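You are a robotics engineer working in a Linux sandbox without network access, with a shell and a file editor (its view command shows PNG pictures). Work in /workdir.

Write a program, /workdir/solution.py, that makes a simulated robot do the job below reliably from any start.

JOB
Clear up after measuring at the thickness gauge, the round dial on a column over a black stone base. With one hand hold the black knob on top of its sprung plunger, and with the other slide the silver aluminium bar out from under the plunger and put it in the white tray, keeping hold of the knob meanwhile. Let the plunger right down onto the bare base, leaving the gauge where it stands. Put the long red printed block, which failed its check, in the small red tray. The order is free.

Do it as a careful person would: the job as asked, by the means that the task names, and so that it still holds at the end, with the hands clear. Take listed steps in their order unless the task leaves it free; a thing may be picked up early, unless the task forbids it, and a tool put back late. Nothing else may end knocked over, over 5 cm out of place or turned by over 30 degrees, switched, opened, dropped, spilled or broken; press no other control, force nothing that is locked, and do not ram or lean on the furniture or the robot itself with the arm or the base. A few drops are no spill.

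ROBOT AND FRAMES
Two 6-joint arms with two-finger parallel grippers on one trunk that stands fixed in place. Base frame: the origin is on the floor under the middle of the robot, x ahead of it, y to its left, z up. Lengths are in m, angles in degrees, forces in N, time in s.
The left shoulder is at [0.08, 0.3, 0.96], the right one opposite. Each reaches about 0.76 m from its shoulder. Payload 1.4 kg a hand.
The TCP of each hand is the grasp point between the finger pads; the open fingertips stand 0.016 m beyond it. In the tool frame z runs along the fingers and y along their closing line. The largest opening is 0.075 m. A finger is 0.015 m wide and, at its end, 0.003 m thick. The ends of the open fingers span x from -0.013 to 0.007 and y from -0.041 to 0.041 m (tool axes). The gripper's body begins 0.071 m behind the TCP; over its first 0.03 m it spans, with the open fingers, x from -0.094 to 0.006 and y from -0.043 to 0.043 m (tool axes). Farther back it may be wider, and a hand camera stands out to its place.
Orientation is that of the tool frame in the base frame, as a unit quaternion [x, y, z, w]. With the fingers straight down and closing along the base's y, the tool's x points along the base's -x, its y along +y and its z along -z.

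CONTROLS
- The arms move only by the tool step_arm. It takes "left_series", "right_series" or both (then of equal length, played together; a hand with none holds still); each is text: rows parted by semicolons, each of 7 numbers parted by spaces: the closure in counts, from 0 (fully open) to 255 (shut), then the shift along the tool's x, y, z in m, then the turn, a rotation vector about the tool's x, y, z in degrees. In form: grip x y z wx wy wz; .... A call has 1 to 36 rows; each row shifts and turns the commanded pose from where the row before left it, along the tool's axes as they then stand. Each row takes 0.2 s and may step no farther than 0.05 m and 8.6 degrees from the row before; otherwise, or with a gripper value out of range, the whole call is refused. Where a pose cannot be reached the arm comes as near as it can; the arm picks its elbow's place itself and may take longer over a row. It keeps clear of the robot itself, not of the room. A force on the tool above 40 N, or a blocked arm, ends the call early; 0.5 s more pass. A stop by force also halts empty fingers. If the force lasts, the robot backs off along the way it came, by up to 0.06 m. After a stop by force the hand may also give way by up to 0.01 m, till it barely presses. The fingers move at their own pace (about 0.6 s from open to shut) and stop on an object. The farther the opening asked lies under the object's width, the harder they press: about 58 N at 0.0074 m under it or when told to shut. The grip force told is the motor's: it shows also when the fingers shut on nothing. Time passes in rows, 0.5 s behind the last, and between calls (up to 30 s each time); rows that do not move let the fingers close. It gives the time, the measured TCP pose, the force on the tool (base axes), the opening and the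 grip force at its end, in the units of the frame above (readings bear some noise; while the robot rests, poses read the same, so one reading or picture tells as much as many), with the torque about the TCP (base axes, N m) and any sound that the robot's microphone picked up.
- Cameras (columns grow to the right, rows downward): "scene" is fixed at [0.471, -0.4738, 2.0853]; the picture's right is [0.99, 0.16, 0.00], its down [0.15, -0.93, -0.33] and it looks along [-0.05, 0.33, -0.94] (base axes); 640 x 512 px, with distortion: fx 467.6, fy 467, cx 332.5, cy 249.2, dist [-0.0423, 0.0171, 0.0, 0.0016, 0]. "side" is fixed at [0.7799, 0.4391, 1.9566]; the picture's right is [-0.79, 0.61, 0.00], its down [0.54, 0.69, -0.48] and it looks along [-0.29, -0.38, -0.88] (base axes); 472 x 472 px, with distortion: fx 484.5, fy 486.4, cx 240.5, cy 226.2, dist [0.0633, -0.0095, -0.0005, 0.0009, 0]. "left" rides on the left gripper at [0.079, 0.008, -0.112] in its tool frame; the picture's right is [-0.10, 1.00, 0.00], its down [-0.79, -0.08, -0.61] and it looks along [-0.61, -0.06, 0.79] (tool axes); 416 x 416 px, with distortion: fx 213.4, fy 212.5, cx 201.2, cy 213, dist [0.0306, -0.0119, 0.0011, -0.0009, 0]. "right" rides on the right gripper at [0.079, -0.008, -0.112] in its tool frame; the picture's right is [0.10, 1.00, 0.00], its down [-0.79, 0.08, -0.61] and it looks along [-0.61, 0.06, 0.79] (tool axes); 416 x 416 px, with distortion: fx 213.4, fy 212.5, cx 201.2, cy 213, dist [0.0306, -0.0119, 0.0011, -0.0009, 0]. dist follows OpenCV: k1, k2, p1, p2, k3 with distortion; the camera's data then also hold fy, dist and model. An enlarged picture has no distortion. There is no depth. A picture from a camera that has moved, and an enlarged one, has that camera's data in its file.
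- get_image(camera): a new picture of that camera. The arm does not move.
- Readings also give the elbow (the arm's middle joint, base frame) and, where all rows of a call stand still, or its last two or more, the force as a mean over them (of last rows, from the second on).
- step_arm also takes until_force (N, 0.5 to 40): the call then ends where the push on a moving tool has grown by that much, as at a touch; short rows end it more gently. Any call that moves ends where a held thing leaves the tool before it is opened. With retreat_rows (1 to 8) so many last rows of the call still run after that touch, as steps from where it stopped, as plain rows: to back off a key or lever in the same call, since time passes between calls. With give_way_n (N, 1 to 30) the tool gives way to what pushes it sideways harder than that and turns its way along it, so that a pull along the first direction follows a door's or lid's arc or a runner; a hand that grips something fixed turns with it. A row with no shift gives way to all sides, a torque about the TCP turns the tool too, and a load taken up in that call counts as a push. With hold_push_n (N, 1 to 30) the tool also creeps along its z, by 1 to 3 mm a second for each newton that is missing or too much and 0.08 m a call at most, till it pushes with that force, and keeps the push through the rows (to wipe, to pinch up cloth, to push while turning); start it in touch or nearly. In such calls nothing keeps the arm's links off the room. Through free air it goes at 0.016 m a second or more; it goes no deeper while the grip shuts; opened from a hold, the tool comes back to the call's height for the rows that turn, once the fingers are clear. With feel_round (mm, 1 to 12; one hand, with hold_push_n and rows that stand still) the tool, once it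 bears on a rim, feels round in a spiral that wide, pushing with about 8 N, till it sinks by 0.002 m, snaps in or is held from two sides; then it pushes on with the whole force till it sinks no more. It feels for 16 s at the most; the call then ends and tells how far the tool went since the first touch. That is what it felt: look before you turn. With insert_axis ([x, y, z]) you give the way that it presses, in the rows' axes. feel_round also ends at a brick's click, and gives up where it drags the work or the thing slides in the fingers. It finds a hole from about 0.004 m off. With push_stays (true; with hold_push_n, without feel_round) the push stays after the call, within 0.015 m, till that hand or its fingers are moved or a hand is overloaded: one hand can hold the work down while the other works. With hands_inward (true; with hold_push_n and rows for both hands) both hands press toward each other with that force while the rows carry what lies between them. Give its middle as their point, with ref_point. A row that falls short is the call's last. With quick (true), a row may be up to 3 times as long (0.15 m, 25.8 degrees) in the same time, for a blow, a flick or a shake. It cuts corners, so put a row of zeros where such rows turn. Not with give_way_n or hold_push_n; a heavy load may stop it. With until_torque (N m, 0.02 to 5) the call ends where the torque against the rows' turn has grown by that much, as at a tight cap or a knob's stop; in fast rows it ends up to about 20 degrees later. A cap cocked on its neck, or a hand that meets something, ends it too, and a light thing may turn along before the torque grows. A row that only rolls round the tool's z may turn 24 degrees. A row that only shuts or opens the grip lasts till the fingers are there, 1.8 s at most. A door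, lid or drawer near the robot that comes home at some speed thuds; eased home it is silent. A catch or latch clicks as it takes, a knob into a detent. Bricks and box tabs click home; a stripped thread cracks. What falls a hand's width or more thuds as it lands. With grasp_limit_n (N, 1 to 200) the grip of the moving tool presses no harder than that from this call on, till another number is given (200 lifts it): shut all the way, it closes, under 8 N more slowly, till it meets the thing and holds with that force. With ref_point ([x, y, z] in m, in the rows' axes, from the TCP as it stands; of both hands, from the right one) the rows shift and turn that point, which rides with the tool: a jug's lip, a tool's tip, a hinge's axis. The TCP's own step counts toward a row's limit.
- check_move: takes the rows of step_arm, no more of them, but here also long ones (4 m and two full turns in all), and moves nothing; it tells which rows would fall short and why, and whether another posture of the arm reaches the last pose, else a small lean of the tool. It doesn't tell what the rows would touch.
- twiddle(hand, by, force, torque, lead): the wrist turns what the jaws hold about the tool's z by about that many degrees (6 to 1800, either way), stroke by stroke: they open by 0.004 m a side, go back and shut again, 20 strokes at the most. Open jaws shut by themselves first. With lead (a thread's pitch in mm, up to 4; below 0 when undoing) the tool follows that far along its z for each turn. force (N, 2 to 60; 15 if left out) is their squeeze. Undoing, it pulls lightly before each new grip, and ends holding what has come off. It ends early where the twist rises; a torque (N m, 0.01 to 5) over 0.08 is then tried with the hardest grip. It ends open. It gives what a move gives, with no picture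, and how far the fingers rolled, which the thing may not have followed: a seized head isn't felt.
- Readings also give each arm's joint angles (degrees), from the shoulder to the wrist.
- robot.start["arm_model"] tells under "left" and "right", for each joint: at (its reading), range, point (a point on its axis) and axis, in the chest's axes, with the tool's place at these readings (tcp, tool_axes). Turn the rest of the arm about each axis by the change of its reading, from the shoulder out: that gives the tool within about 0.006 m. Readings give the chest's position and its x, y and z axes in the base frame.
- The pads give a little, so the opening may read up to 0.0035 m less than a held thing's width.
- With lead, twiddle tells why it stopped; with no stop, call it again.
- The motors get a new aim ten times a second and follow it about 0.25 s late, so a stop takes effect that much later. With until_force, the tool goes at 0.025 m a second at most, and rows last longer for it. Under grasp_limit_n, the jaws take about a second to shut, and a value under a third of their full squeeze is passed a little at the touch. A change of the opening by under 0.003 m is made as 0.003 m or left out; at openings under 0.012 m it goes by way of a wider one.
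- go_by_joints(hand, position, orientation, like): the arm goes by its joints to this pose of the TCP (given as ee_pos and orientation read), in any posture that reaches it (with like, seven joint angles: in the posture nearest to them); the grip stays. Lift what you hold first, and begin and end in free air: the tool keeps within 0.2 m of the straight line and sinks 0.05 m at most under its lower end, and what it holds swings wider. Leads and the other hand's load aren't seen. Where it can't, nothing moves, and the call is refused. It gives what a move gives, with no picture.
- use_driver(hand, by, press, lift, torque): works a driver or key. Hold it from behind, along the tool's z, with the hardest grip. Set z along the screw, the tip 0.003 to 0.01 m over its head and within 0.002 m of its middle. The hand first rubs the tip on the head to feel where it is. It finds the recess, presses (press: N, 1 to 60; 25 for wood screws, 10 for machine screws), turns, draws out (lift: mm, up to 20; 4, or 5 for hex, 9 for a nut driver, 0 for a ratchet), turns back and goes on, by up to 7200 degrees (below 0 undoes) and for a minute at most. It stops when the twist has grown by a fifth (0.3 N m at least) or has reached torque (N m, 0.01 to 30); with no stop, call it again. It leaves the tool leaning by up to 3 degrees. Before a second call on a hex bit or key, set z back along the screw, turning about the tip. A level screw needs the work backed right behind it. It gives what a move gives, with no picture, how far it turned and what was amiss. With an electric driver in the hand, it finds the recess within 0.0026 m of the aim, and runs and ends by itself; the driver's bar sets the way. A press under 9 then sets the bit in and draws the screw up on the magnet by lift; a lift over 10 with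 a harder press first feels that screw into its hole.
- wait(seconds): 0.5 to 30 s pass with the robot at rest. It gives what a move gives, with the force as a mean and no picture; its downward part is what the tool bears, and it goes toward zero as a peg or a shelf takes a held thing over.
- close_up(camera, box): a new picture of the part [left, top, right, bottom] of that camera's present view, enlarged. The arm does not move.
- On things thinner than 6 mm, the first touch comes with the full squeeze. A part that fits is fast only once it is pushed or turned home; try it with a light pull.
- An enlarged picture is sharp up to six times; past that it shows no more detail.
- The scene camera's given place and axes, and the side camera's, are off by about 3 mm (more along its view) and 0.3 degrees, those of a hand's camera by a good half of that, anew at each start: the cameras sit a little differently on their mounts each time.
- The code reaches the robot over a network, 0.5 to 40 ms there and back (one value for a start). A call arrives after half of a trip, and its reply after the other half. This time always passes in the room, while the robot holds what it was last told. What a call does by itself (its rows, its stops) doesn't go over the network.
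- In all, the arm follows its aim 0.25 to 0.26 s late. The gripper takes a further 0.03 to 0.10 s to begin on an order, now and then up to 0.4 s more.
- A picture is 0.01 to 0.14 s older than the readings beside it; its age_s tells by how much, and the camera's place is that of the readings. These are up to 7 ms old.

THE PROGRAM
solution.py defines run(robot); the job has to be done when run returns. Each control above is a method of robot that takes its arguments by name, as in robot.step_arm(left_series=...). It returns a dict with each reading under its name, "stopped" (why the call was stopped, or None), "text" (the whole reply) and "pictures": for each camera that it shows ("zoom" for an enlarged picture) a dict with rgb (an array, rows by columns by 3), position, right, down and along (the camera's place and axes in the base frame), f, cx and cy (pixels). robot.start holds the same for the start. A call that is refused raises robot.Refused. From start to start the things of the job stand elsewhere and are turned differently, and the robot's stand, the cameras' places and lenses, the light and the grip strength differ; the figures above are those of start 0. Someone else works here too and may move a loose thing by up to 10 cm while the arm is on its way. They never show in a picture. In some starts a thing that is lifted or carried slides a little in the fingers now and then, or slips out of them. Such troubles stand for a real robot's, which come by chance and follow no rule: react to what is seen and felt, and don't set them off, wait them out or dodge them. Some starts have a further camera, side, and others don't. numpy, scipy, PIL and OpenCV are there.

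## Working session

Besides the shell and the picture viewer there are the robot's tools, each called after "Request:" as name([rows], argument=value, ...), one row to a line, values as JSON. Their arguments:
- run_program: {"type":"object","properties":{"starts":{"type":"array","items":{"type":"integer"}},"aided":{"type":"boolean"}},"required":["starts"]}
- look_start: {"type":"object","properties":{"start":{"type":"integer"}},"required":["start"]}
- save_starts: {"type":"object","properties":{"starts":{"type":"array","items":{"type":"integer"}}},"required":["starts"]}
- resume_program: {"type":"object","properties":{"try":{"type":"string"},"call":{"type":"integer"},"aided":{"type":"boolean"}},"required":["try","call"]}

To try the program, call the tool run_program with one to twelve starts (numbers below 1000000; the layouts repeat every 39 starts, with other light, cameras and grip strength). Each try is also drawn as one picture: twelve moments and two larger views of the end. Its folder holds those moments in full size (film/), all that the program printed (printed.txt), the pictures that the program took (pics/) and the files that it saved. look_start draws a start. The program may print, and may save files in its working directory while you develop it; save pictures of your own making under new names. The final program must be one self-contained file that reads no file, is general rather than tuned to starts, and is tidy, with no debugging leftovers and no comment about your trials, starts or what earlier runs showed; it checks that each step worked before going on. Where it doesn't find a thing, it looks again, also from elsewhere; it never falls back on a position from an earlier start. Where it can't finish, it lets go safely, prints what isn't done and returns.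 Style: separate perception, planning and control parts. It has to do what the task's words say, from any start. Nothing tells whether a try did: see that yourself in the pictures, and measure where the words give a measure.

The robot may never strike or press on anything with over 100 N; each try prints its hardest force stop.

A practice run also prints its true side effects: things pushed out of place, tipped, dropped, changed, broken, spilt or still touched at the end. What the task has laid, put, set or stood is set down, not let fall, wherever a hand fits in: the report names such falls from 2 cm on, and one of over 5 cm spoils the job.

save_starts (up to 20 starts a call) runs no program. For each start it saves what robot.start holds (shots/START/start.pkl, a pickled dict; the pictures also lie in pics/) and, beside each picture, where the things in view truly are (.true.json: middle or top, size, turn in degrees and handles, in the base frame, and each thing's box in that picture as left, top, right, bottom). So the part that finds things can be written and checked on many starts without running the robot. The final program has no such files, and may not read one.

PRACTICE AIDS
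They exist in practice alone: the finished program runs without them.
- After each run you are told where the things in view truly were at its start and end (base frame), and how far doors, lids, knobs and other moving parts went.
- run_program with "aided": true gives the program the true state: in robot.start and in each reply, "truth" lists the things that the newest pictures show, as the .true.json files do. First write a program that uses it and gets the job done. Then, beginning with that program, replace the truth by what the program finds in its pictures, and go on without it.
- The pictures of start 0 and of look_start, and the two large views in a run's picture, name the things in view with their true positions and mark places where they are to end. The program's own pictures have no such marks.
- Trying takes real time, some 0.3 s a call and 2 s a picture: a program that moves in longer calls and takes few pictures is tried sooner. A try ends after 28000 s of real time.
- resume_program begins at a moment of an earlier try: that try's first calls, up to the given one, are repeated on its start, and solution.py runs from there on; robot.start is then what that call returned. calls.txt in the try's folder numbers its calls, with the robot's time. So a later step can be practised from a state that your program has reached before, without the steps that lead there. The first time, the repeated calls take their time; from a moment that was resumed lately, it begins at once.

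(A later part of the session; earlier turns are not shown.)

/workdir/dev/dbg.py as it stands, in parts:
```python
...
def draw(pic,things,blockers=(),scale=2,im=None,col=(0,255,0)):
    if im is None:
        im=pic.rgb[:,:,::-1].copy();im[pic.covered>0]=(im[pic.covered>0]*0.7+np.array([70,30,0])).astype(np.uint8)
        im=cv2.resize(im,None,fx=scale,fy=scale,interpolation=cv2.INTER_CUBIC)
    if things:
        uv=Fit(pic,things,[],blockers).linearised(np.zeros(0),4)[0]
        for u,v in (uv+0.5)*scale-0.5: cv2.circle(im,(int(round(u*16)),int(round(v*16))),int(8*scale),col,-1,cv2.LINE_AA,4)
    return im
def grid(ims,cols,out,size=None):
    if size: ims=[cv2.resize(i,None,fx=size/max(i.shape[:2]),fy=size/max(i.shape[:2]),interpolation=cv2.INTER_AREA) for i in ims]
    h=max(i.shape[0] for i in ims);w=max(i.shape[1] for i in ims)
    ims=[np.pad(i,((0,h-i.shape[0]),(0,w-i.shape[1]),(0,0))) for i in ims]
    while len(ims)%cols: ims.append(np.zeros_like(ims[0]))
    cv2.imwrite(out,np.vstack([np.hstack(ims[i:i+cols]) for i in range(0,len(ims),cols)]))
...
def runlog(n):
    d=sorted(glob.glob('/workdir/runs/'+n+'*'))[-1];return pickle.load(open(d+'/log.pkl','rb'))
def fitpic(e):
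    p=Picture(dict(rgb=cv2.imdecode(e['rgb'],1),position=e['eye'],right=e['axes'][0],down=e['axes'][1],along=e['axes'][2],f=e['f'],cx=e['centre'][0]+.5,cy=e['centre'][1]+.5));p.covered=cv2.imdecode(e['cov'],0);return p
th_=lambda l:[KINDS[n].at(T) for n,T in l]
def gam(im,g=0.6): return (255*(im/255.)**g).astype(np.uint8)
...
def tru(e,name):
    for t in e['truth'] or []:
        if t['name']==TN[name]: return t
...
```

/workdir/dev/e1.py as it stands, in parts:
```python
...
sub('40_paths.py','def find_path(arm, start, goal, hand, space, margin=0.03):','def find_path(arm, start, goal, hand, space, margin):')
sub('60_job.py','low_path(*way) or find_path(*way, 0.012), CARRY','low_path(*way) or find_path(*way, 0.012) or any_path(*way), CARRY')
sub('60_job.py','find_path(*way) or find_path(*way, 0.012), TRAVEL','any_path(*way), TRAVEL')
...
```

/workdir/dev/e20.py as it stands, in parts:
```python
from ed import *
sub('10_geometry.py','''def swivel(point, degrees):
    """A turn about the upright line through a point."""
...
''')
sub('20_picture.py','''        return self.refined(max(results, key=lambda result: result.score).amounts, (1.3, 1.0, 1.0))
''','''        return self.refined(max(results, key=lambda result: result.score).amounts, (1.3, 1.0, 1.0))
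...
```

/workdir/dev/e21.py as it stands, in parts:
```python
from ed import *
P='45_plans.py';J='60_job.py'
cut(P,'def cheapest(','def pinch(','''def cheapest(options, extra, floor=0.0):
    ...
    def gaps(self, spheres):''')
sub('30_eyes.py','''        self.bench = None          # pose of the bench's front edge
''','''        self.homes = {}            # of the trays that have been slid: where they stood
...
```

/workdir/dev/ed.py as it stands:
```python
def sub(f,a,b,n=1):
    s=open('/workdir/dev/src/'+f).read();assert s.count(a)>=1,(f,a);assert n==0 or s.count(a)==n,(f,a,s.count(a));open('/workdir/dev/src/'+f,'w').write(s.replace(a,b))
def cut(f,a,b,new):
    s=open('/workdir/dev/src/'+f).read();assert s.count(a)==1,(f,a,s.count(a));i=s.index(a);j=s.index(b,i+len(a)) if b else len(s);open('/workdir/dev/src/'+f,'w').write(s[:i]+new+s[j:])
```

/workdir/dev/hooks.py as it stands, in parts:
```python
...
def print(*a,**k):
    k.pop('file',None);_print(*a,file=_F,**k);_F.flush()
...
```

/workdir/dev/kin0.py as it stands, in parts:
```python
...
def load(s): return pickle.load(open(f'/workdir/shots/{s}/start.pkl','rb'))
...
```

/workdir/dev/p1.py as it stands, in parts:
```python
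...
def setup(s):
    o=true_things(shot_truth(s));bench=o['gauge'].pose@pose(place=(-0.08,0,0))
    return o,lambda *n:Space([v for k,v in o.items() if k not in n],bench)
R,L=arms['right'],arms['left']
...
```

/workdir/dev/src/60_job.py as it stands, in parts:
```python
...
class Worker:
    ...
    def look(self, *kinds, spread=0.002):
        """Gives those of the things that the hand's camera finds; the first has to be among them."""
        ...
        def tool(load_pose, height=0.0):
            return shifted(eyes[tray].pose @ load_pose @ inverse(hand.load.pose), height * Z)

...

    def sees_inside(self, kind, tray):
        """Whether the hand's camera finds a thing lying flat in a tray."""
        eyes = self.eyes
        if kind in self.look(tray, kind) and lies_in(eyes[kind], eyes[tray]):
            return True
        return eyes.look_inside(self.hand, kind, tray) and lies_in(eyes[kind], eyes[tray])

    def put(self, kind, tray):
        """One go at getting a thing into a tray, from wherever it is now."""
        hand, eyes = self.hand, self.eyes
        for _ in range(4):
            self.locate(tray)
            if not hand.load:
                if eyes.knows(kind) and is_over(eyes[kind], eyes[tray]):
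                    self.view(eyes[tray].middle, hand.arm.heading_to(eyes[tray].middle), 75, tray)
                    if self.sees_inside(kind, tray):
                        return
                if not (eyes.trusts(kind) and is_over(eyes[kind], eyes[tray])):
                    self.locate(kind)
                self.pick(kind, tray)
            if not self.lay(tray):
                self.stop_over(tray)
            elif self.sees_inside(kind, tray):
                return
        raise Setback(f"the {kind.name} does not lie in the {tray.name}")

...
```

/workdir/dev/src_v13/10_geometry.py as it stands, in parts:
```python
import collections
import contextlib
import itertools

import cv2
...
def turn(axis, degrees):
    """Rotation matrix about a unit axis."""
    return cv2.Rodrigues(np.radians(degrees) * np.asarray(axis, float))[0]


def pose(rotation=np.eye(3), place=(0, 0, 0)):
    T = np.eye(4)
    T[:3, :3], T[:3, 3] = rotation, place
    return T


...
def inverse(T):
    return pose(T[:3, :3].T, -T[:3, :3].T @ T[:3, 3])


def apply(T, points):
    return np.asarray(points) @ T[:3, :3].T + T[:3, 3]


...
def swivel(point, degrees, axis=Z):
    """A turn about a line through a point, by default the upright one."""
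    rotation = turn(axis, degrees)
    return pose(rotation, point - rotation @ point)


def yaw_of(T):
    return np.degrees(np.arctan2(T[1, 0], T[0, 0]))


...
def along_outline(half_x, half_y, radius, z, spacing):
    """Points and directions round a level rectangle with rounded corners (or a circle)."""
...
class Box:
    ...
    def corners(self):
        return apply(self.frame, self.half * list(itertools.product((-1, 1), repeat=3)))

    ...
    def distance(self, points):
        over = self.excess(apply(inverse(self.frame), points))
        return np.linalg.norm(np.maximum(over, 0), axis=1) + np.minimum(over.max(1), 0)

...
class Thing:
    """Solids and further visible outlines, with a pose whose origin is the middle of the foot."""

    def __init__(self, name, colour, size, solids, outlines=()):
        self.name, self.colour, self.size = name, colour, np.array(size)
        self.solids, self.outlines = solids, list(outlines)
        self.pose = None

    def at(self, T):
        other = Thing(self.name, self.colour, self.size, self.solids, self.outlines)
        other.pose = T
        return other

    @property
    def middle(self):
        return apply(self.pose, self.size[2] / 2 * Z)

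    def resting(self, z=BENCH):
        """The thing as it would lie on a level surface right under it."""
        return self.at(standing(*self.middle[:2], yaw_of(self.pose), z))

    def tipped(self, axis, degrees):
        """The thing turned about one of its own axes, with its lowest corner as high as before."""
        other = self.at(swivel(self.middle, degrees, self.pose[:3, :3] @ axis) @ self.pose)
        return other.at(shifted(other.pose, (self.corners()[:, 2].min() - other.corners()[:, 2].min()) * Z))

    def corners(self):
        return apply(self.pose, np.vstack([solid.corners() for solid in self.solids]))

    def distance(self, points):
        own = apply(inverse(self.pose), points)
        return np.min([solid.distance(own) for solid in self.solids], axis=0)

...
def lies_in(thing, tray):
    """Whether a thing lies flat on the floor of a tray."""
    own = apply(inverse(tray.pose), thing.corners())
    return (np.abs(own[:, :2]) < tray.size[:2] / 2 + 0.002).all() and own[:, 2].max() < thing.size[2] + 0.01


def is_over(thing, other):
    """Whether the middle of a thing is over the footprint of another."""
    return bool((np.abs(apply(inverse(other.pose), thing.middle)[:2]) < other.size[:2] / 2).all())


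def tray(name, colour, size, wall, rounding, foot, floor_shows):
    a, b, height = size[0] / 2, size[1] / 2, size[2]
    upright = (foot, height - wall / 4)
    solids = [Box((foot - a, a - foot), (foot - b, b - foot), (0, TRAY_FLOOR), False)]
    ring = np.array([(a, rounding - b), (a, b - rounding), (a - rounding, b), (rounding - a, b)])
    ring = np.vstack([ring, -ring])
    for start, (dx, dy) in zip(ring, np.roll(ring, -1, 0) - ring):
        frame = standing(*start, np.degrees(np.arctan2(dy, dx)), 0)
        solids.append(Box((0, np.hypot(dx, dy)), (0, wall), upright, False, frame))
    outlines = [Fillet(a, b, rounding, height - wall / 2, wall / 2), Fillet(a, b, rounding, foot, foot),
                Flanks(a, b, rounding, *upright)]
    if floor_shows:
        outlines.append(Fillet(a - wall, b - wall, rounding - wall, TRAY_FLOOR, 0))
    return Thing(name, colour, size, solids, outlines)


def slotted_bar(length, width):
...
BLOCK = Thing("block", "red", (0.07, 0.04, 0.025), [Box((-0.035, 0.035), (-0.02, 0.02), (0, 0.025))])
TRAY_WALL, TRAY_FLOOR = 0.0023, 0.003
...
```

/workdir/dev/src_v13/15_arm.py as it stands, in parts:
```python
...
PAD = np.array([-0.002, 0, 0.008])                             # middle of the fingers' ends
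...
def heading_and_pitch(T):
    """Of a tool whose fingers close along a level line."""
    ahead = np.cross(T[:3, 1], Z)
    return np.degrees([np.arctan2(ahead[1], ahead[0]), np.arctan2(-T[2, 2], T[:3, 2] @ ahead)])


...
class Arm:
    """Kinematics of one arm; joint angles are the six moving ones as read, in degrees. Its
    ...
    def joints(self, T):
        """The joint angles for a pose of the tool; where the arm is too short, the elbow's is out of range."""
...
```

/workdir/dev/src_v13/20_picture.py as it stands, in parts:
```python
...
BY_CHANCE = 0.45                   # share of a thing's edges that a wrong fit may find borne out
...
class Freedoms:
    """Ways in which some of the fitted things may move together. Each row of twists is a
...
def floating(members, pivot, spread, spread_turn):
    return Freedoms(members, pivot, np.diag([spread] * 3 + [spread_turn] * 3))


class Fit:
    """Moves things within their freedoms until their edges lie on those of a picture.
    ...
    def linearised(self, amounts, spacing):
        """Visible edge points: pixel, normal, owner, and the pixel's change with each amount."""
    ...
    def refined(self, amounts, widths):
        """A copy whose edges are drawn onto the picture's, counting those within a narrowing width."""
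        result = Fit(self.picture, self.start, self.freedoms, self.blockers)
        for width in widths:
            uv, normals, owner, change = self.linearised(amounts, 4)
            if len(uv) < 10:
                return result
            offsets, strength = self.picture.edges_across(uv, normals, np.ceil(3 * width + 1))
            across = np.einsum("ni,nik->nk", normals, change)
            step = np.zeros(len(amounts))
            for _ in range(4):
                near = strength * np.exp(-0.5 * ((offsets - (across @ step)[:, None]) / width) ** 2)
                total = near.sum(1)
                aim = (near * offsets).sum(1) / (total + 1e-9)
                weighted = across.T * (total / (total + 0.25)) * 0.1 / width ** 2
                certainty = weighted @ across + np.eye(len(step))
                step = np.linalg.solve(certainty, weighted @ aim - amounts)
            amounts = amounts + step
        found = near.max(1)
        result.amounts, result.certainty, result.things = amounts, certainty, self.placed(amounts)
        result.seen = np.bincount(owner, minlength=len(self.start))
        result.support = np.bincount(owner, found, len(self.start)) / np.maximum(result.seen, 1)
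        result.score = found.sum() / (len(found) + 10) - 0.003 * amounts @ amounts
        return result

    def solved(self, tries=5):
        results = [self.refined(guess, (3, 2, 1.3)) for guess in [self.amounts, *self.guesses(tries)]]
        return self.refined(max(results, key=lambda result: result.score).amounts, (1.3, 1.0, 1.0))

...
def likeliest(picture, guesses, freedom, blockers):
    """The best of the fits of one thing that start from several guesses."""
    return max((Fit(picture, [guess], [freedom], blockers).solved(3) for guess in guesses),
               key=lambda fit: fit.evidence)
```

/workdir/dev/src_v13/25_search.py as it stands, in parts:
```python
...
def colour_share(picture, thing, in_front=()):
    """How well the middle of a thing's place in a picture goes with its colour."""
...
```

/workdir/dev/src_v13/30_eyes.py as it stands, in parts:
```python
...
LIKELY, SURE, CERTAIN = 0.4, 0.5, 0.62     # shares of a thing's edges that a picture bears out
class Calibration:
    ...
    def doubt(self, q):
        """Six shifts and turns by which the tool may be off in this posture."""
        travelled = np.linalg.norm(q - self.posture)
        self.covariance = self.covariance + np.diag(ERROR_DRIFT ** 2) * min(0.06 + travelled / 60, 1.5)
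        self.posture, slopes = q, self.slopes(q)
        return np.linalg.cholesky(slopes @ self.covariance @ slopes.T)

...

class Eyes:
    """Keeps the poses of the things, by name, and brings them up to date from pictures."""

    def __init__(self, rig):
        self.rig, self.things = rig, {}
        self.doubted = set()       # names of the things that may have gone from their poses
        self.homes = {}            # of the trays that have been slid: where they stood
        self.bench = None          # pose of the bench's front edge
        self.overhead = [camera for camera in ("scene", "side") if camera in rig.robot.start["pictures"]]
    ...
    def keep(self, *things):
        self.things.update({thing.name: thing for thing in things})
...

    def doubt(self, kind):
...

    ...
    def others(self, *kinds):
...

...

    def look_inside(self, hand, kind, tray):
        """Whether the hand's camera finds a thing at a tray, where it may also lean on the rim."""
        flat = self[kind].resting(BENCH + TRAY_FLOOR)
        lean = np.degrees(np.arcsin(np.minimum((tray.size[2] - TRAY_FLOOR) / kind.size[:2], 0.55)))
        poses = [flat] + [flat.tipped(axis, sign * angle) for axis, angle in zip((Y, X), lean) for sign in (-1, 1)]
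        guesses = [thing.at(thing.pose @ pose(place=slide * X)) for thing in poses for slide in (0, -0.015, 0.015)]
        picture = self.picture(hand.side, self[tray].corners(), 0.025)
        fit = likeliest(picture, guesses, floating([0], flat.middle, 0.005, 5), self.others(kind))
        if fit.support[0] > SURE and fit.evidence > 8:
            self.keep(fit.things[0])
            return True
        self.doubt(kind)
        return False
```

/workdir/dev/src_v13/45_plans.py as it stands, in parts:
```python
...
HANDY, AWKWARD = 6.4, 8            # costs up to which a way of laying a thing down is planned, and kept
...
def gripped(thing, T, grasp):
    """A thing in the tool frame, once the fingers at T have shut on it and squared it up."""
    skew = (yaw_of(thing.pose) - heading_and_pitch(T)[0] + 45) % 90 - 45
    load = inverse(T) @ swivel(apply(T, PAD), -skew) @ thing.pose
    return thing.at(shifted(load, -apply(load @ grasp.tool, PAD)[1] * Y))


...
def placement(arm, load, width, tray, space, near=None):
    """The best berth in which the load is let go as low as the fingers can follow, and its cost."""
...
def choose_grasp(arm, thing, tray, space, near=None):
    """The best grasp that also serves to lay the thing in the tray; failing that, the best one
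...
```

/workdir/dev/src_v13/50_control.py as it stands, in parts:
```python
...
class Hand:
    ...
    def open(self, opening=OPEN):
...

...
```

```bash
cd /workdir/dev; export OMP_NUM_THREADS=1 OPENBLAS_NUM_THREADS=1; cat > e2.py <<'E'
from ed import *
sub('10_geometry.py','''    """Solids and further visible outlines, with a pose whose origin is the middle of the foot."""

    def __init__(self, name, colour, size, solids, outlines=()):
        self.name, self.colour, self.size = name, colour, np.array(size)
        self.solids, self.outlines = solids, list(outlines)
        self.pose = None

    def at(self, T):
        other = Thing(self.name, self.colour, self.size, self.solids, self.outlines)
        other.pose = T
        return other
''','''    """Solids and further visible outlines, with a pose whose origin is the middle of the foot.
    A tray also has points within its walls."""

    def __init__(self, name, colour, size, solids, outlines=(), walls=()):
        self.name, self.colour, self.size = name, colour, np.array(size)
        self.solids, self.outlines, self.walls = solids, list(outlines), walls
        self.pose = None

    def at(self, T):
        other = copy.copy(self)
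        other.pose = T
        return other
''')
sub('10_geometry.py','import contextlib\n','import contextlib\nimport copy\n')
sub('10_geometry.py','''def is_over(''','''def overlap(things, others):
    """How deep the walls of trays reach into any of the things."""
    return max([0, *(-thing.distance(apply(tray.pose, tray.walls)).min() for tray in things + others
                     for thing in things if len(tray.walls) and not len(thing.walls))])


def resting_places(thing, tray):
    """A thing that was let go over a tray, as it may have come to rest: flat on the floor, or
    leaning on one of the walls."""
    inner, depth = tray.size[:2] / 2 - TRAY_WALL, tray.size[2] - TRAY_FLOOR
    own = inverse(tray.pose) @ thing.resting().pose
    play = np.maximum(inner - np.abs(own[:2, :2]) @ thing.size[:2] / 2, 0)
    yield thing.at(tray.pose @ pose(own[:3, :3], (*np.clip(own[:2, 3], -play, play), TRAY_FLOOR)))
    for axis, sign in itertools.product(np.flatnonzero(thing.size[:2] > depth), (-1, 1)):
        way = sign * own[:3, axis]
        rim = way * (inner / (np.abs(way[:2]) + 1e-9)).min() + tray.size[2] * Z
        for overhang in (0.04, 0.25):
            span = (1 - overhang) * thing.size[axis]
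            leaning = turn(np.cross(way, Z), np.degrees(np.arcsin(depth / span)))
            yield thing.at(tray.pose @ pose(leaning @ own[:3, :3], rim + (thing.size[axis] / 2 - span) * leaning @ way))


def is_over(''')
sub('10_geometry.py','''    return Thing(name, colour, size, solids, outlines)

''','''    walls = [along_outline(a - wall / 2, b - wall / 2, rounding - wall / 2, z, 0.008)[:, :3]
             for z in (height / 2, height - wall / 2)]
    return Thing(name, colour, size, solids, outlines, np.vstack(walls))

''')
sub('20_picture.py','''        result.score = found.sum() / (len(found) + 10) - 0.003 * amounts @ amounts
''','''        result.score = found.sum() / (len(found) + 10) - 0.003 * amounts @ amounts - result.clash
''')
sub('20_picture.py','''    @property
    def evidence(self):
        """By how many edge points the first thing is borne out beyond what chance gives."""
        return (self.support[0] - BY_CHANCE) * self.seen[0]
''','''    @property
    def clash(self):
        """What is taken off the support because things would pass through the walls of trays."""
        return max(overlap(self.things, self.blockers) - 0.001, 0) / 0.015

    @property
    def evidence(self):
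        """By how many edge points the first thing is borne out beyond what chance gives."""
        return (self.support[0] - self.clash - BY_CHANCE) * self.seen[0]
''')
cut('30_eyes.py','    def look_inside(',None,'''    def look_inside(self, hand, kind, tray):
        """Whether the hand's camera finds a thing at a tray that it has just looked at."""
        picture = self.picture(hand.side, self[tray].corners(), 0.025)
        fit = fit_inside(picture, self[kind], self[tray], self.others(kind))
        if fit.support[0] > SURE and fit.evidence > 8:
            self.keep(fit.things[0])
            return True
        self.doubt(kind)
        return False


''')
sub('30_eyes.py','''class Eyes:''','''def fit_inside(picture, thing, tray, blockers):
    """The likeliest way in which a thing rests in a tray. Edges that the tray accounts for do not count."""
    flat, *leaning = resting_places(thing, tray)
    for column, row in np.round(Fit(picture, [tray], [], [flat]).linearised(np.zeros(0), 2)[0]).astype(int).tolist():
        cv2.circle(picture.covered, (column, row), 2, 1, -1)
    level = Freedoms([0], flat.middle, np.diag([0.004, 0.004, 0.001, 0.7, 0.7, 4]))
    return max(likeliest(picture, [flat], level, blockers),
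               likeliest(picture, leaning, floating([0], flat.middle, 0.003, 3), blockers),
               key=lambda fit: fit.evidence)


class Eyes:''')
cut('60_job.py','    def sees_inside(','    def put(','''    def sees_inside(self, kind, tray):
        """Whether the hand's camera finds a thing lying flat in a tray."""
        eyes = self.eyes
        eyes.keep(next(resting_places(eyes[kind], eyes[tray])))
        self.look(tray, spread=0.003)
        return eyes.look_inside(self.hand, kind, tray) and lies_in(eyes[kind], eyes[tray])

''')
E
python e2.py; cat > q3.py <<'E'
from dbg import *
ims=[]
for d in sorted(glob.glob('/workdir/runs/01[1-4]*')):
    try: L=pickle.load(open(d+'/log.pkl','rb'))
    except Exception as e: continue
    for k,e in enumerate(L['fits']):
        names=[n for n,T in e['end']]
        if names in(['red tray','block'],['white tray','bar']) and e['cam'] in('left','right'):
            a,b=tru(e,names[0]),tru(e,names[1])
            if not b or b['foot_top_z'][0]>0.868 or ('227' in d and k>29 and k<80) or ('149' in d and 48<k<83): continue
            p=fitpic(e);tr,th=th_(e['start']);bl=th_(e['bl']);t0=time.time()
            th=next(resting_places(th,tr))
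            fr=[Freedoms([0],f[1],f[2]) for f in e['fr'][1:]]
            F=Fit(p,[tr],fr,bl+[th]).solved();th=th.at(F.things[0].pose@inverse(tr.pose)@th.pose);tr=F.things[0]
            G=fit_inside(p,th,tr,bl+[tr]);th=G.things[0]
            print(d[-12:],k,names[1],'tray %.2f thing %.2f/%d ev %.0f'%(F.support[0],G.support[0],G.seen[0],G.evidence),'rel',np.round(1000*apply(inverse(tr.pose),th.middle),1),lies_in(th,tr),'true top',round(b['foot_top_z'][1],3),'%.1fs'%(time.time()-t0),'' if lies_in(th,tr)==(b['foot_top_z'][1]<0.892) else 'WRONG')
E
python q3.py
```

```text
011_start118 47 block tray 0.77 thing 0.79/127 ev 43 rel [-0.   0.3 15.5] True true top 0.889 1.0s 
011_start122 14 block tray 0.66 thing 0.79/172 ev 59 rel [ 0.  -0.2 15.9] True true top 0.889 1.3s 
011_start122 37 bar tray 0.63 thing 0.88/196 ev 84 rel [ 2.3  0.9 14.3] True true top 0.884 0.8s 
011_start126 15 block tray 0.68 thing 0.91/158 ev 73 rel [-0.1 -3.6 16. ] True true top 0.889 1.4s 
011_start126 35 bar tray 0.66 thing 0.83/259 ev 99 rel [ 1.9  0.7 14.1] True true top 0.884 0.9s 
011_start136 16 block tray 0.60 thing 0.90/178 ev 80 rel [ 2.5  3.5 15.6] True true top 0.889 1.3s 
011_start136 18 block tray 0.76 thing 0.95/206 ev 103 rel [ 2.5  2.9 15.8] True true top 0.889 1.5s 
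011_start136 37 bar tray 0.60 thing 0.69/217 ev 53 rel [ 0.7  0.6 14.1] True true top 0.884 0.8s 
011_start144 15 block tray 0.62 thing 0.84/114 ev 45 rel [ 2.1 -4.  17.1] True true top 0.889 1.0s 
011_start144 33 bar tray 0.63 thing 0.74/292 ev 84 rel [ 1.4 -0.2 14.3] True true top 0.884 0.9s 
011_start149 45 bar tray 0.65 thing 0.85/351 ev 140 rel [ 17.2 -11.6  33.8] False true top 0.924 0.8s 
011_start149 48 bar tray 0.64 thing 0.88/330 ev 142 rel [ 21.1 -13.   34. ] False true top 0.924 1.0s 
011_start149 83 bar tray 0.71 thing 0.70/321 ev 79 rel [ 17.6 -13.7  32.6] False true top 0.922 0.8s 
011_start153 33 block tray 0.64 thing 0.92/104 ev 49 rel [ 0.7 -1.4 15.7] True true top 0.889 1.1s 
011_start153 51 bar tray 0.63 thing 0.62/163 ev 27 rel [ 0.9 -3.9 13. ] True true top 0.884 0.8s 
011_start155 16 block tray 0.66 thing 0.95/158 ev 79 rel [-1.  -0.5 15.5] True true top 0.889 1.2s 
013_start118 27 block tray 0.69 thing 0.64/151 ev 29 rel [-2.6 -9.8 22.6] False true top 0.889 1.0s WRONG
013_start118 44 bar tray 0.53 thing 0.79/374 ev 128 rel [ 1.  -3.3 13.8] True true top 0.884 1.0s 
013_start149 48 bar tray 0.71 thing 0.84/150 ev 58 rel [ 2.6 -5.1 13.9] True true top 0.884 0.8s 
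013_start155 25 block tray 0.64 thing 0.93/131 ev 63 rel [ 1.4  4.  14.8] True true top 0.889 1.2s 
013_start155 53 bar tray 0.68 thing 0.42/62 ev -2 rel [ 2.1  3.2 13.2] True true top 0.884 0.7s 
013_start155 56 bar tray 0.79 thing 0.77/394 ev 125 rel [-0.7 -4.3 13.9] True true top 0.884 1.1s 
013_start201 34 block tray 0.81 thing 0.86/144 ev 59 rel [ 0.7  3.7 16. ] True true top 0.889 1.2s 
013_start201 51 bar tray 0.60 thing 0.79/195 ev 66 rel [ 0.2 -2.8 14.1] True true top 0.884 0.9s 
013_start204 14 block tray 0.60 thing 0.96/175 ev 89 rel [ 0.1 -0.7 14.8] True true top 0.889 1.3s 
013_start204 30 bar tray 0.59 thing 0.80/292 ev 101 rel [ 1.6 -2.5 14.5] True true top 0.884 0.8s 
013_start206 24 block tray 0.70 thing 0.88/126 ev 54 rel [ 1.3 -1.5 15.8] True true top 0.889 1.0s 
013_start206 40 bar tray 0.61 thing 0.88/162 ev 70 rel [ 1.8 -0.7 13.6] True true top 0.884 0.8s 
013_start209 17 block tray 0.60 thing 0.95/189 ev 94 rel [-0.1 -3.6 15.8] True true top 0.889 1.4s 
013_start209 34 bar tray 0.57 thing 0.79/184 ev 62 rel [ 3.   1.5 13.6] True true top 0.884 0.8s 
013_start210 23 block tray 0.71 thing 0.89/196 ev 86 rel [-0.6 -2.6 16.2] True true top 0.889 1.2s 
013_start210 45 bar tray 0.63 thing 0.82/168 ev 61 rel [ 1.  -0.4 13.9] True true top 0.884 0.9s 
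013_start211 15 block tray 0.69 thing 0.94/134 ev 66 rel [-1.9 -4.1 16.3] True true top 0.889 1.0s 
013_start211 32 bar tray 0.73 thing 0.77/262 ev 85 rel [ 2.3  1.5 14.6] True true top 0.884 0.9s 
013_start213 14 block tray 0.71 thing 0.94/160 ev 78 rel [ 0.5 -3.6 16.3] True true top 0.889 1.3s 
013_start213 32 bar tray 0.60 thing 0.56/146 ev 16 rel [-5.5  7.1 13.4] True true top 0.884 0.8s 
014_start155 24 block tray 0.61 thing 0.96/154 ev 78 rel [ 1.4  2.6 15.7] True true top 0.889 1.2s 
014_start155 45 bar tray 0.69 thing 0.71/161 ev 42 rel [ 1.8  0.7 13.8] True true top 0.884 0.8s 
014_start202 24 block tray 0.70 thing 0.91/165 ev 75 rel [ 9.8  3.8 27.5] False true top 0.912 1.1s 
014_start202 27 block tray 0.71 thing 0.80/188 ev 65 rel [ 5.5  3.7 27.2] False true top 0.912 1.2s 
014_start202 29 block tray 0.72 thing 0.86/231 ev 95 rel [ 9.7  3.5 27.3] False true top 0.912 1.2s 
014_start202 31 block tray 0.75 thing 0.86/184 ev 75 rel [ 5.2  3.8 27.3] False true top 0.912 1.1s 
014_start202 32 block tray 0.74 thing 0.77/195 ev 62 rel [ 6.1  4.2 27.6] False true top 0.912 1.1s 
014_start202 513 bar tray 0.62 thing 0.69/170 ev 40 rel [-1.6  1.7 13.3] True true top 0.884 0.9s 
014_start227 24 block tray 0.76 thing 0.75/43 ev 13 rel [-2.1 -0.8 16. ] True true top 0.889 0.9s 
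014_start227 27 block tray 0.72 thing 0.78/168 ev 55 rel [ 1.4  3.3 15.8] True true top 0.889 1.2s 
014_start227 29 block tray 0.74 thing 0.93/113 ev 54 rel [ 0.6  3.4 16.1] True true top 0.889 1.0s 
014_start227 81 bar tray 0.71 thing 0.21/45 ev -11 rel [-16.6  14.7  31.7] False true top 0.884 0.8s WRONG
```

```bash
cd /workdir/dev; export OMP_NUM_THREADS=1 OPENBLAS_NUM_THREADS=1; cat > q4.py <<'E'
from dbg import *
ims=[]
for n,k in(('013_start118',27),('014_start202',24)):
    e=runlog(n)['fits'][k]
    p=fitpic(e);tr,th=th_(e['start']);bl=th_(e['bl'])
    th=next(resting_places(th,tr))
    fr=[Freedoms([0],f[1],f[2]) for f in e['fr'][1:]]
    F=Fit(p,[tr],fr,bl+[th]).solved();th=th.at(F.things[0].pose@inverse(tr.pose)@th.pose);tr=F.things[0]
    ims.append(draw(p,[tr],[th],1))
    G=fit_inside(p,th,tr,bl+[tr]);ims.append(draw(p,G.things,[tr],1))
    flat=next(resting_places(th,tr));G=likeliest(p,[flat],Freedoms([0], flat.middle, np.diag([0.004, 0.004, 0.001, 0.7, 0.7, 4])),[tr]);print(G.support,G.seen,G.clash,G.amounts);ims.append(draw(p,G.things,[tr],1))
grid([gam(i) for i in ims],3,'/workdir/view/a.png',420)
E
python q4.py
```

```text
[0.5435] [150] 0.0 [-0.2072  0.2094  0.9206 -0.4518 -0.9723 -0.0651]
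[0.5294] [131] 0.0 [-0.9021  1.0063 -0.2009 -0.4223  0.2104 -0.4521]
```

View /workdir/view/a.png

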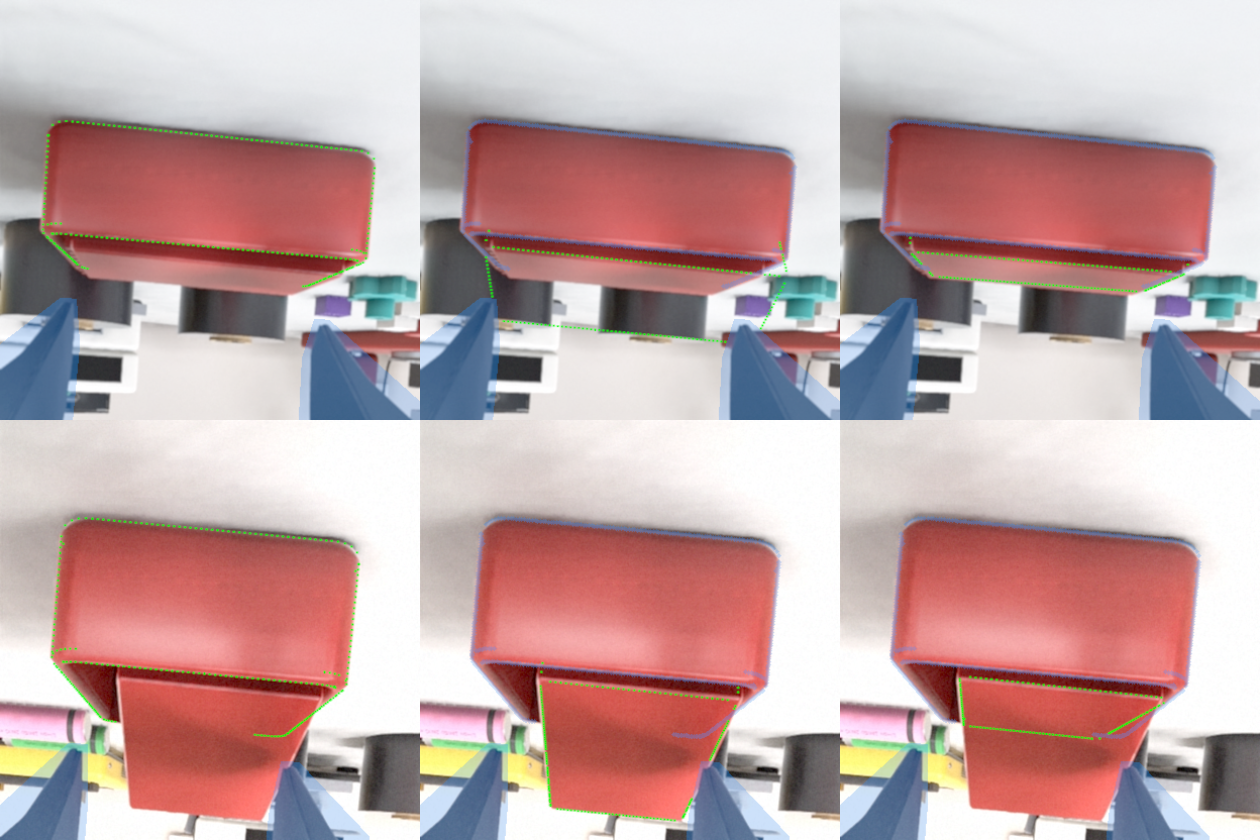

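```bash
cd /workdir/dev; export OMP_NUM_THREADS=1 OPENBLAS_NUM_THREADS=1; cat > e3.py <<'E'
from ed import *
cut('30_eyes.py','    level = Freedoms([0], flat.middle','class Eyes:','''    level = Freedoms([0], flat.middle, np.diag([0.004, 0.004, 0.001, 0.7, 0.7, 4]))
    fits = [likeliest(picture, [flat], level, blockers)]
    fits += [likeliest(picture, [guess], floating([0], guess.middle, 0.003, 3), blockers) for guess in leaning]
    shares = [colour_share(picture, fit.things[0]) for fit in fits]
    return max((fit for fit, share in zip(fits, shares) if share > shares[0] - 0.1), key=lambda fit: fit.evidence)


''')
E
python e3.py; sed -i "s/'%.1fs'%(time.time()-t0),/'col %.2f %.2f'%(colour_share(p,th),colour_share(p,fl)),/; s/G=fit_inside(p,th,tr,bl+\[tr\]);/fl=th;G=fit_inside(p,th,tr,bl+[tr]);/" q3.py; python q3.py | grep -E "WRONG|False|start118"
```

```text
011_start118 47 block tray 0.77 thing 0.79/127 ev 43 rel [-0.   0.3 15.5] True true top 0.889 col 1.00 1.00 
011_start149 45 bar tray 0.65 thing 0.85/354 ev 140 rel [ 17.6 -11.9  33.8] False true top 0.924 col 1.00 1.00 
011_start149 48 bar tray 0.64 thing 0.89/329 ev 143 rel [ 21.1 -13.1  33.9] False true top 0.924 col 1.00 1.00 
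011_start149 83 bar tray 0.71 thing 0.69/324 ev 79 rel [ 18.9 -14.7  33.2] False true top 0.922 col 0.97 0.99 
013_start118 27 block tray 0.69 thing 0.54/150 ev 14 rel [-1.1 -1.3 16.4] True true top 0.889 col 1.00 1.00 
013_start118 44 bar tray 0.53 thing 0.79/374 ev 128 rel [ 1.  -3.3 13.8] True true top 0.884 col 0.98 0.97 
014_start202 24 block tray 0.70 thing 0.91/165 ev 76 rel [ 9.6  3.8 27.5] False true top 0.912 col 1.00 1.00 
014_start202 27 block tray 0.71 thing 0.80/188 ev 65 rel [ 5.6  3.7 27.2] False true top 0.912 col 1.00 1.00 
014_start202 29 block tray 0.72 thing 0.86/231 ev 94 rel [ 5.8  4.3 27.6] False true top 0.912 col 1.00 1.00 
014_start202 31 block tray 0.75 thing 0.86/184 ev 75 rel [ 5.2  3.8 27.3] False true top 0.912 col 1.00 1.00 
014_start202 32 block tray 0.74 thing 0.77/194 ev 62 rel [ 6.2  4.2 27.6] False true top 0.912 col 1.00 1.00 
014_start227 81 bar tray 0.71 thing 0.21/46 ev -11 rel [-16.5  14.4  32.2] False true top 0.884 col 1.00 1.00 WRONG
```

```bash
cd /workdir/dev; export OMP_NUM_THREADS=1 OPENBLAS_NUM_THREADS=1; cat > e4.py <<'E'
from ed import *
sub('10_geometry.py','''    """A thing that was let go over a tray, as it may have come to rest: flat on the floor, or
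    leaning on one of the walls."""''','''    """A thing that was let go over a tray, as it may have come to rest: flat on the floor, on
    the rim, or leaning on one of the walls."""''')
sub('10_geometry.py','''    for axis, sign in itertools.product(np.flatnonzero(''','''    yield thing.resting(tray.pose[2, 3] + tray.size[2])
    for axis, sign in itertools.product(np.flatnonzero(''')
sub('30_eyes.py','flat, *leaning = resting_places','flat, *raised = resting_places')
sub('30_eyes.py','for guess in leaning]','for guess in raised]')
sub('30_eyes.py','''def look_inside(self, hand, kind, tray):
        """Whether the hand's camera finds a thing at a tray that it has just looked at."""''','''def look_inside(self, hand, kind, tray, least):
        """Whether the hand's camera finds a thing, with the least support, at a tray that it has
        just looked at."""''')
sub('30_eyes.py','if fit.support[0] > SURE and fit.evidence > 8:','if fit.support[0] > least and fit.evidence > 8:')
sub('60_job.py','def sees_inside(self, kind, tray):','def sees_inside(self, kind, tray, least):')
sub('60_job.py','look_inside(self.hand, kind, tray)','look_inside(self.hand, kind, tray, least)')
sub('60_job.py','                    if self.sees_inside(kind, tray):','                    if self.sees_inside(kind, tray, SURE):')
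sub('60_job.py','elif self.sees_inside(kind, tray):','elif self.sees_inside(kind, tray, CERTAIN):')
sub('45_plans.py','''    skew = (yaw_of(thing.pose) - heading_and_pitch(T)[0] + 45) % 90 - 45
    load = inverse(T) @ swivel(apply(T, PAD), -skew) @ thing.pose
    return''','''    load = inverse(T) @ thing.pose
    across = load[:3, np.abs(load[1, :2]).argmax()]
    squaring = np.cross(across, Y) * np.sign(across[1])
    load = swivel(PAD, np.degrees(1 / np.sinc(np.arcsin(np.linalg.norm(squaring)) / np.pi)), squaring) @ load
    return''')
sub('45_plans.py','''    load = inverse(T) @ thing.pose
    across = load[:3, np.abs(load[1, :2]).argmax()]
    squaring = np.cross(across, Y) * np.sign(across[1])
    load = swivel(PAD, np.degrees(1 / np.sinc(np.arcsin(np.linalg.norm(squaring)) / np.pi)), squaring) @ load
''','''    load = inverse(T) @ thing.pose
    across = load[:3, np.abs(load[1, :2]).argmax()]
    squaring = Rotation.align_vectors([Y], [across * np.sign(across[1])])[0].as_rotvec()
    load = swivel(PAD, 1, np.degrees(squaring)) @ load
''')
E
python e4.py; python -c "import scipy;print(scipy.__version__)"; cat > q5.py <<'E'
from p1 import *
for s in map(int,sys.argv[1:]):
    o,sp=setup(s);t=time.time()
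    g=choose_grasp(R,o['block'],o['red tray'],sp('block'))
    if not g: print(s,'none');continue
    ld=gripped(o["block"],o["block"].pose@g.tool,g);b,c=placement(R,ld,g.width,o['red tray'],sp('block'))
    out='%2d c%4.1f '%(s,c)+'w%2.0f sk%3.0f p%3.0f x%3.0f'%(g.width*1000,(heading_and_pitch(g.tool)[0]+45)%90-45,heading_and_pitch(g.tool)[1],1000*apply(g.tool,PAD)[0])
    if c>AWKWARD: print(out,'STOP');continue
    T=o['red tray'].pose@b.release@inverse(ld.pose);bot=np.sort(BLOCK.at(b.release).corners()[:,2])[:4]
    print(out+' > p%3.0f elbow %2.0f bottom %2.0f..%2.0f'%(heading_and_pitch(T)[1],R.joints(T)[2],1000*bot[0],1000*bot[3]))
E
(python q5.py $(seq 0 2 38) > o1 &  python q5.py $(seq 1 2 38) > o2; wait); sort -n o1 o2
```

```text
1.16.1
 0 c 2.4 w40 sk  0 p 59 x  0 > p 47 elbow 62 bottom 10..25
 1 c 6.0 w70 sk  0 p 39 x  0 > p 39 elbow 37 bottom 16..16
 2 c 2.5 w40 sk  0 p 54 x  0 > p 42 elbow 62 bottom 10..25
 3 c 3.0 w70 sk  0 p 49 x  0 > p 49 elbow 60 bottom 16..16
 4 c 3.8 w40 sk  0 p 34 x  0 > p 22 elbow 47 bottom  9..24
 5 c 2.1 w40 sk-20 p 49 x  0 > p 61 elbow 101 bottom  9..24
 6 c 2.6 w40 sk  0 p 54 x  0 > p 42 elbow 59 bottom 10..25
7 none
 8 c 2.4 w40 sk  0 p 59 x  0 > p 47 elbow 62 bottom 10..25
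 9 c 1.6 w40 sk  0 p 49 x 19 > p 61 elbow 72 bottom  5..20
10 c 1.7 w40 sk  0 p 54 x-19 > p 66 elbow 63 bottom  5..20
11 c 2.5 w70 sk -0 p 49 x  0 > p 49 elbow 89 bottom 16..16
12 c 1.6 w40 sk-10 p 49 x 19 > p 61 elbow 88 bottom  5..20
13 c 2.8 w40 sk  0 p 49 x  0 > p 37 elbow 57 bottom 10..25
14 c 1.6 w40 sk  0 p 49 x-19 > p 61 elbow 71 bottom  5..20
15 c 2.6 w70 sk -0 p 44 x  0 > p 44 elbow 107 bottom 16..16
16 c 3.0 w70 sk  0 p 39 x  0 > p 39 elbow 51 bottom 16..16
17 none
18 c 2.6 w40 sk  0 p 54 x  0 > p 42 elbow 57 bottom 10..25
19 c 1.7 w40 sk-30 p 39 x 19 > p 51 elbow 81 bottom  6..21
20 c 1.7 w40 sk  0 p 54 x-19 > p 66 elbow 68 bottom  5..20
21 c 1.9 w40 sk  0 p 39 x-19 > p 51 elbow 51 bottom  6..21
22 c 2.5 w40 sk  0 p 54 x  0 > p 42 elbow 60 bottom 10..25
23 c 2.6 w40 sk  0 p 49 x  0 > p 37 elbow 67 bottom 10..25
24 c 2.5 w40 sk  0 p 54 x  0 > p 42 elbow 67 bottom 10..25
25 c 2.3 w40 sk  0 p 64 x  0 > p 52 elbow 66 bottom 10..25
26 c 2.4 w40 sk 10 p 54 x  0 > p 42 elbow 89 bottom 10..25
27 c 2.8 w40 sk  0 p 44 x  0 > p 32 elbow 60 bottom  9..24
28 c 2.6 w70 sk  0 p 54 x  0 > p 54 elbow 66 bottom 16..16
29 c 1.7 w40 sk  0 p 49 x-19 > p 61 elbow 62 bottom  5..20
30 c 1.6 w40 sk  0 p 49 x 19 > p 61 elbow 102 bottom  5..20
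31 c 1.7 w40 sk  0 p 49 x-19 > p 61 elbow 62 bottom  5..20
32 none
33 c 2.4 w40 sk  0 p 59 x  0 > p 47 elbow 66 bottom 10..25
34 c 2.6 w70 sk  0 p 49 x  0 > p 49 elbow 73 bottom 16..16
35 c 2.6 w70 sk  0 p 54 x  0 > p 54 elbow 66 bottom 16..16
36 c inf w40 sk 20 p 39 x 19 STOP
37 c 1.6 w40 sk  0 p 54 x-19 > p 66 elbow 78 bottom  5..20
38 c 3.8 w40 sk-30 p 39 x -0 > p 27 elbow 83 bottom 16..31
```

```bash
cd /workdir/dev; export OMP_NUM_THREADS=1 OPENBLAS_NUM_THREADS=1; grep -n "lay r" ../runs/014_start202/log.txt | head -2; n=$(grep -n "lay r" ../runs/014_start202/log.txt | head -1 | cut -d: -f1); sed -n "$n,$((n+32))p" ../runs/014_start202/log.txt | cut -c1-140; cat > q6.py <<'E'
from dbg import *
L=runlog(sys.argv[1]);a,b=map(float,sys.argv[2:4])
for f in L['follow']:
    if a<=f[1]<=b: A=Arm(f[0]);print('%.1f'%f[1],'q',np.round(f[3],1),'want-got',np.round(1000*(A.tool(f[2][-1])[:3,3]-A.tool(f[3])[:3,3]),1),'z %.1f'%(1000*A.tool(f[3])[2,3]),'sag',np.round(f[5][1:4],1),'F',f[8])
E
```

```text
61:  75.8 lay r red tray
117: 141.3 lay r red tray
  75.8 lay r red tray
  79.3    load 0.60/90 0.87/95 [10.2  0.2 -6.2] 14.5
  79.3   look#20 r red tray 1 [0.7] [263] corr [ 2.7 -0.7 -1.7] [-0.5  0.2 -0. ] own [-0.6  0.1  0.1]
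  79.3 align r red tray
  83.3    creep r 3 len 17 off [1.  1.1 2.6] F [3.7, -3.1, 1.0]
  84.3    settle r 1 [ 1.   0.  -2.6] -> [ 0.1 -0.8 -1.6] 0.8
  84.3    load 0.83/117 [-0.   0.1 -0. ] 0.3
  84.3   look#21 r red tray 1 [0.73] [357] corr [-1.5 -2.8 -0.8] [-0.  -0.2  0.2] own [ 0.1  0.2 -0.3]
  85.6    settle r 1 [ 1.6  2.1 -0.8] -> [0.5 0.8 1.2] 0.9
  85.6    load 0.87/129 [ 0.1  0.2 -0.1] 0.2
  85.6   look#22 r red tray 1 [0.74] [380] corr [-0.5 -1.  -0.3] [ 0.   0.1 -0. ] own [ 0.1  0.4 -0.1]
  89.7    settle r 4 [1.  1.9 1.6] -> [-0.9  0.6  0.8] 0.7
  89.7    load 0.88/130 [-0.1  0.1 -0.1] 0.1
  89.7   look#23 r red tray 1 [0.73] [389] corr [-0.1  0.2 -0.4] [ 0.1  0.1 -0. ] own [-0. -0. -0.]
  89.7 descend r 
  92.0    settle r 1 [-0.5  0.5 -5.5] -> [ 0.5 -0.2  0.5] 0.2
  92.0    creep r 2 len 8 off [0.3 0.5] F [2.1, -2.8, 0.8]
  93.9    settle r 1 [-0.5 -0.1 -5.2] -> [ 0.3 -0.2 -2.7] 0.9
  93.9    creep r 2 len 6 off [3.2 1.2] F [1.2, -1.8, 0.7]
  95.8    creep r 2 len 9 off [0.7 0.2] F [-1.2, 0.4, 0.2]
  97.6    creep r 2 len 9 off [0.4 0.8] F [-8.4, 7.7, -0.2]
  99.5    settle r 1 [-1.4  1.1 -5.3] -> [-2.1  2.1 -5.3] 1.8
  99.5    creep r 2 len 7 off [4.1 5.1] F [-6.1, 6.6, 0.9]
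 100.5 let_go r 
 101.6 rise_from r red tray
 103.6    creep r 2 len 12 off [3.2 2.7] F [-8.9, 8.7, -2.6]
 103.6 depart r 
 105.2 sees_inside r block,red tray
 105.2   look#24 r red tray,block 2 [0.63 0.44] [297  54] corr [ 0.5  0.8 -0.2] [ 0.2 -0.3  0.1] own [ 0.   0.1 -1.5 -0.3 -0.4 -0.5  0.  -0.
 105.2   inside#25 True 0.92/136 [ 0.584 -0.708  0.888]
 105.2 locate r red tray
 105.2 view r red tray
 109.3   look#26 r red tray 1 [0.79] [290] corr [-0.3  0.5  2. ] [-0.4 -0.1 -0. ] own [ 0.2 -0.3  0.1]
```

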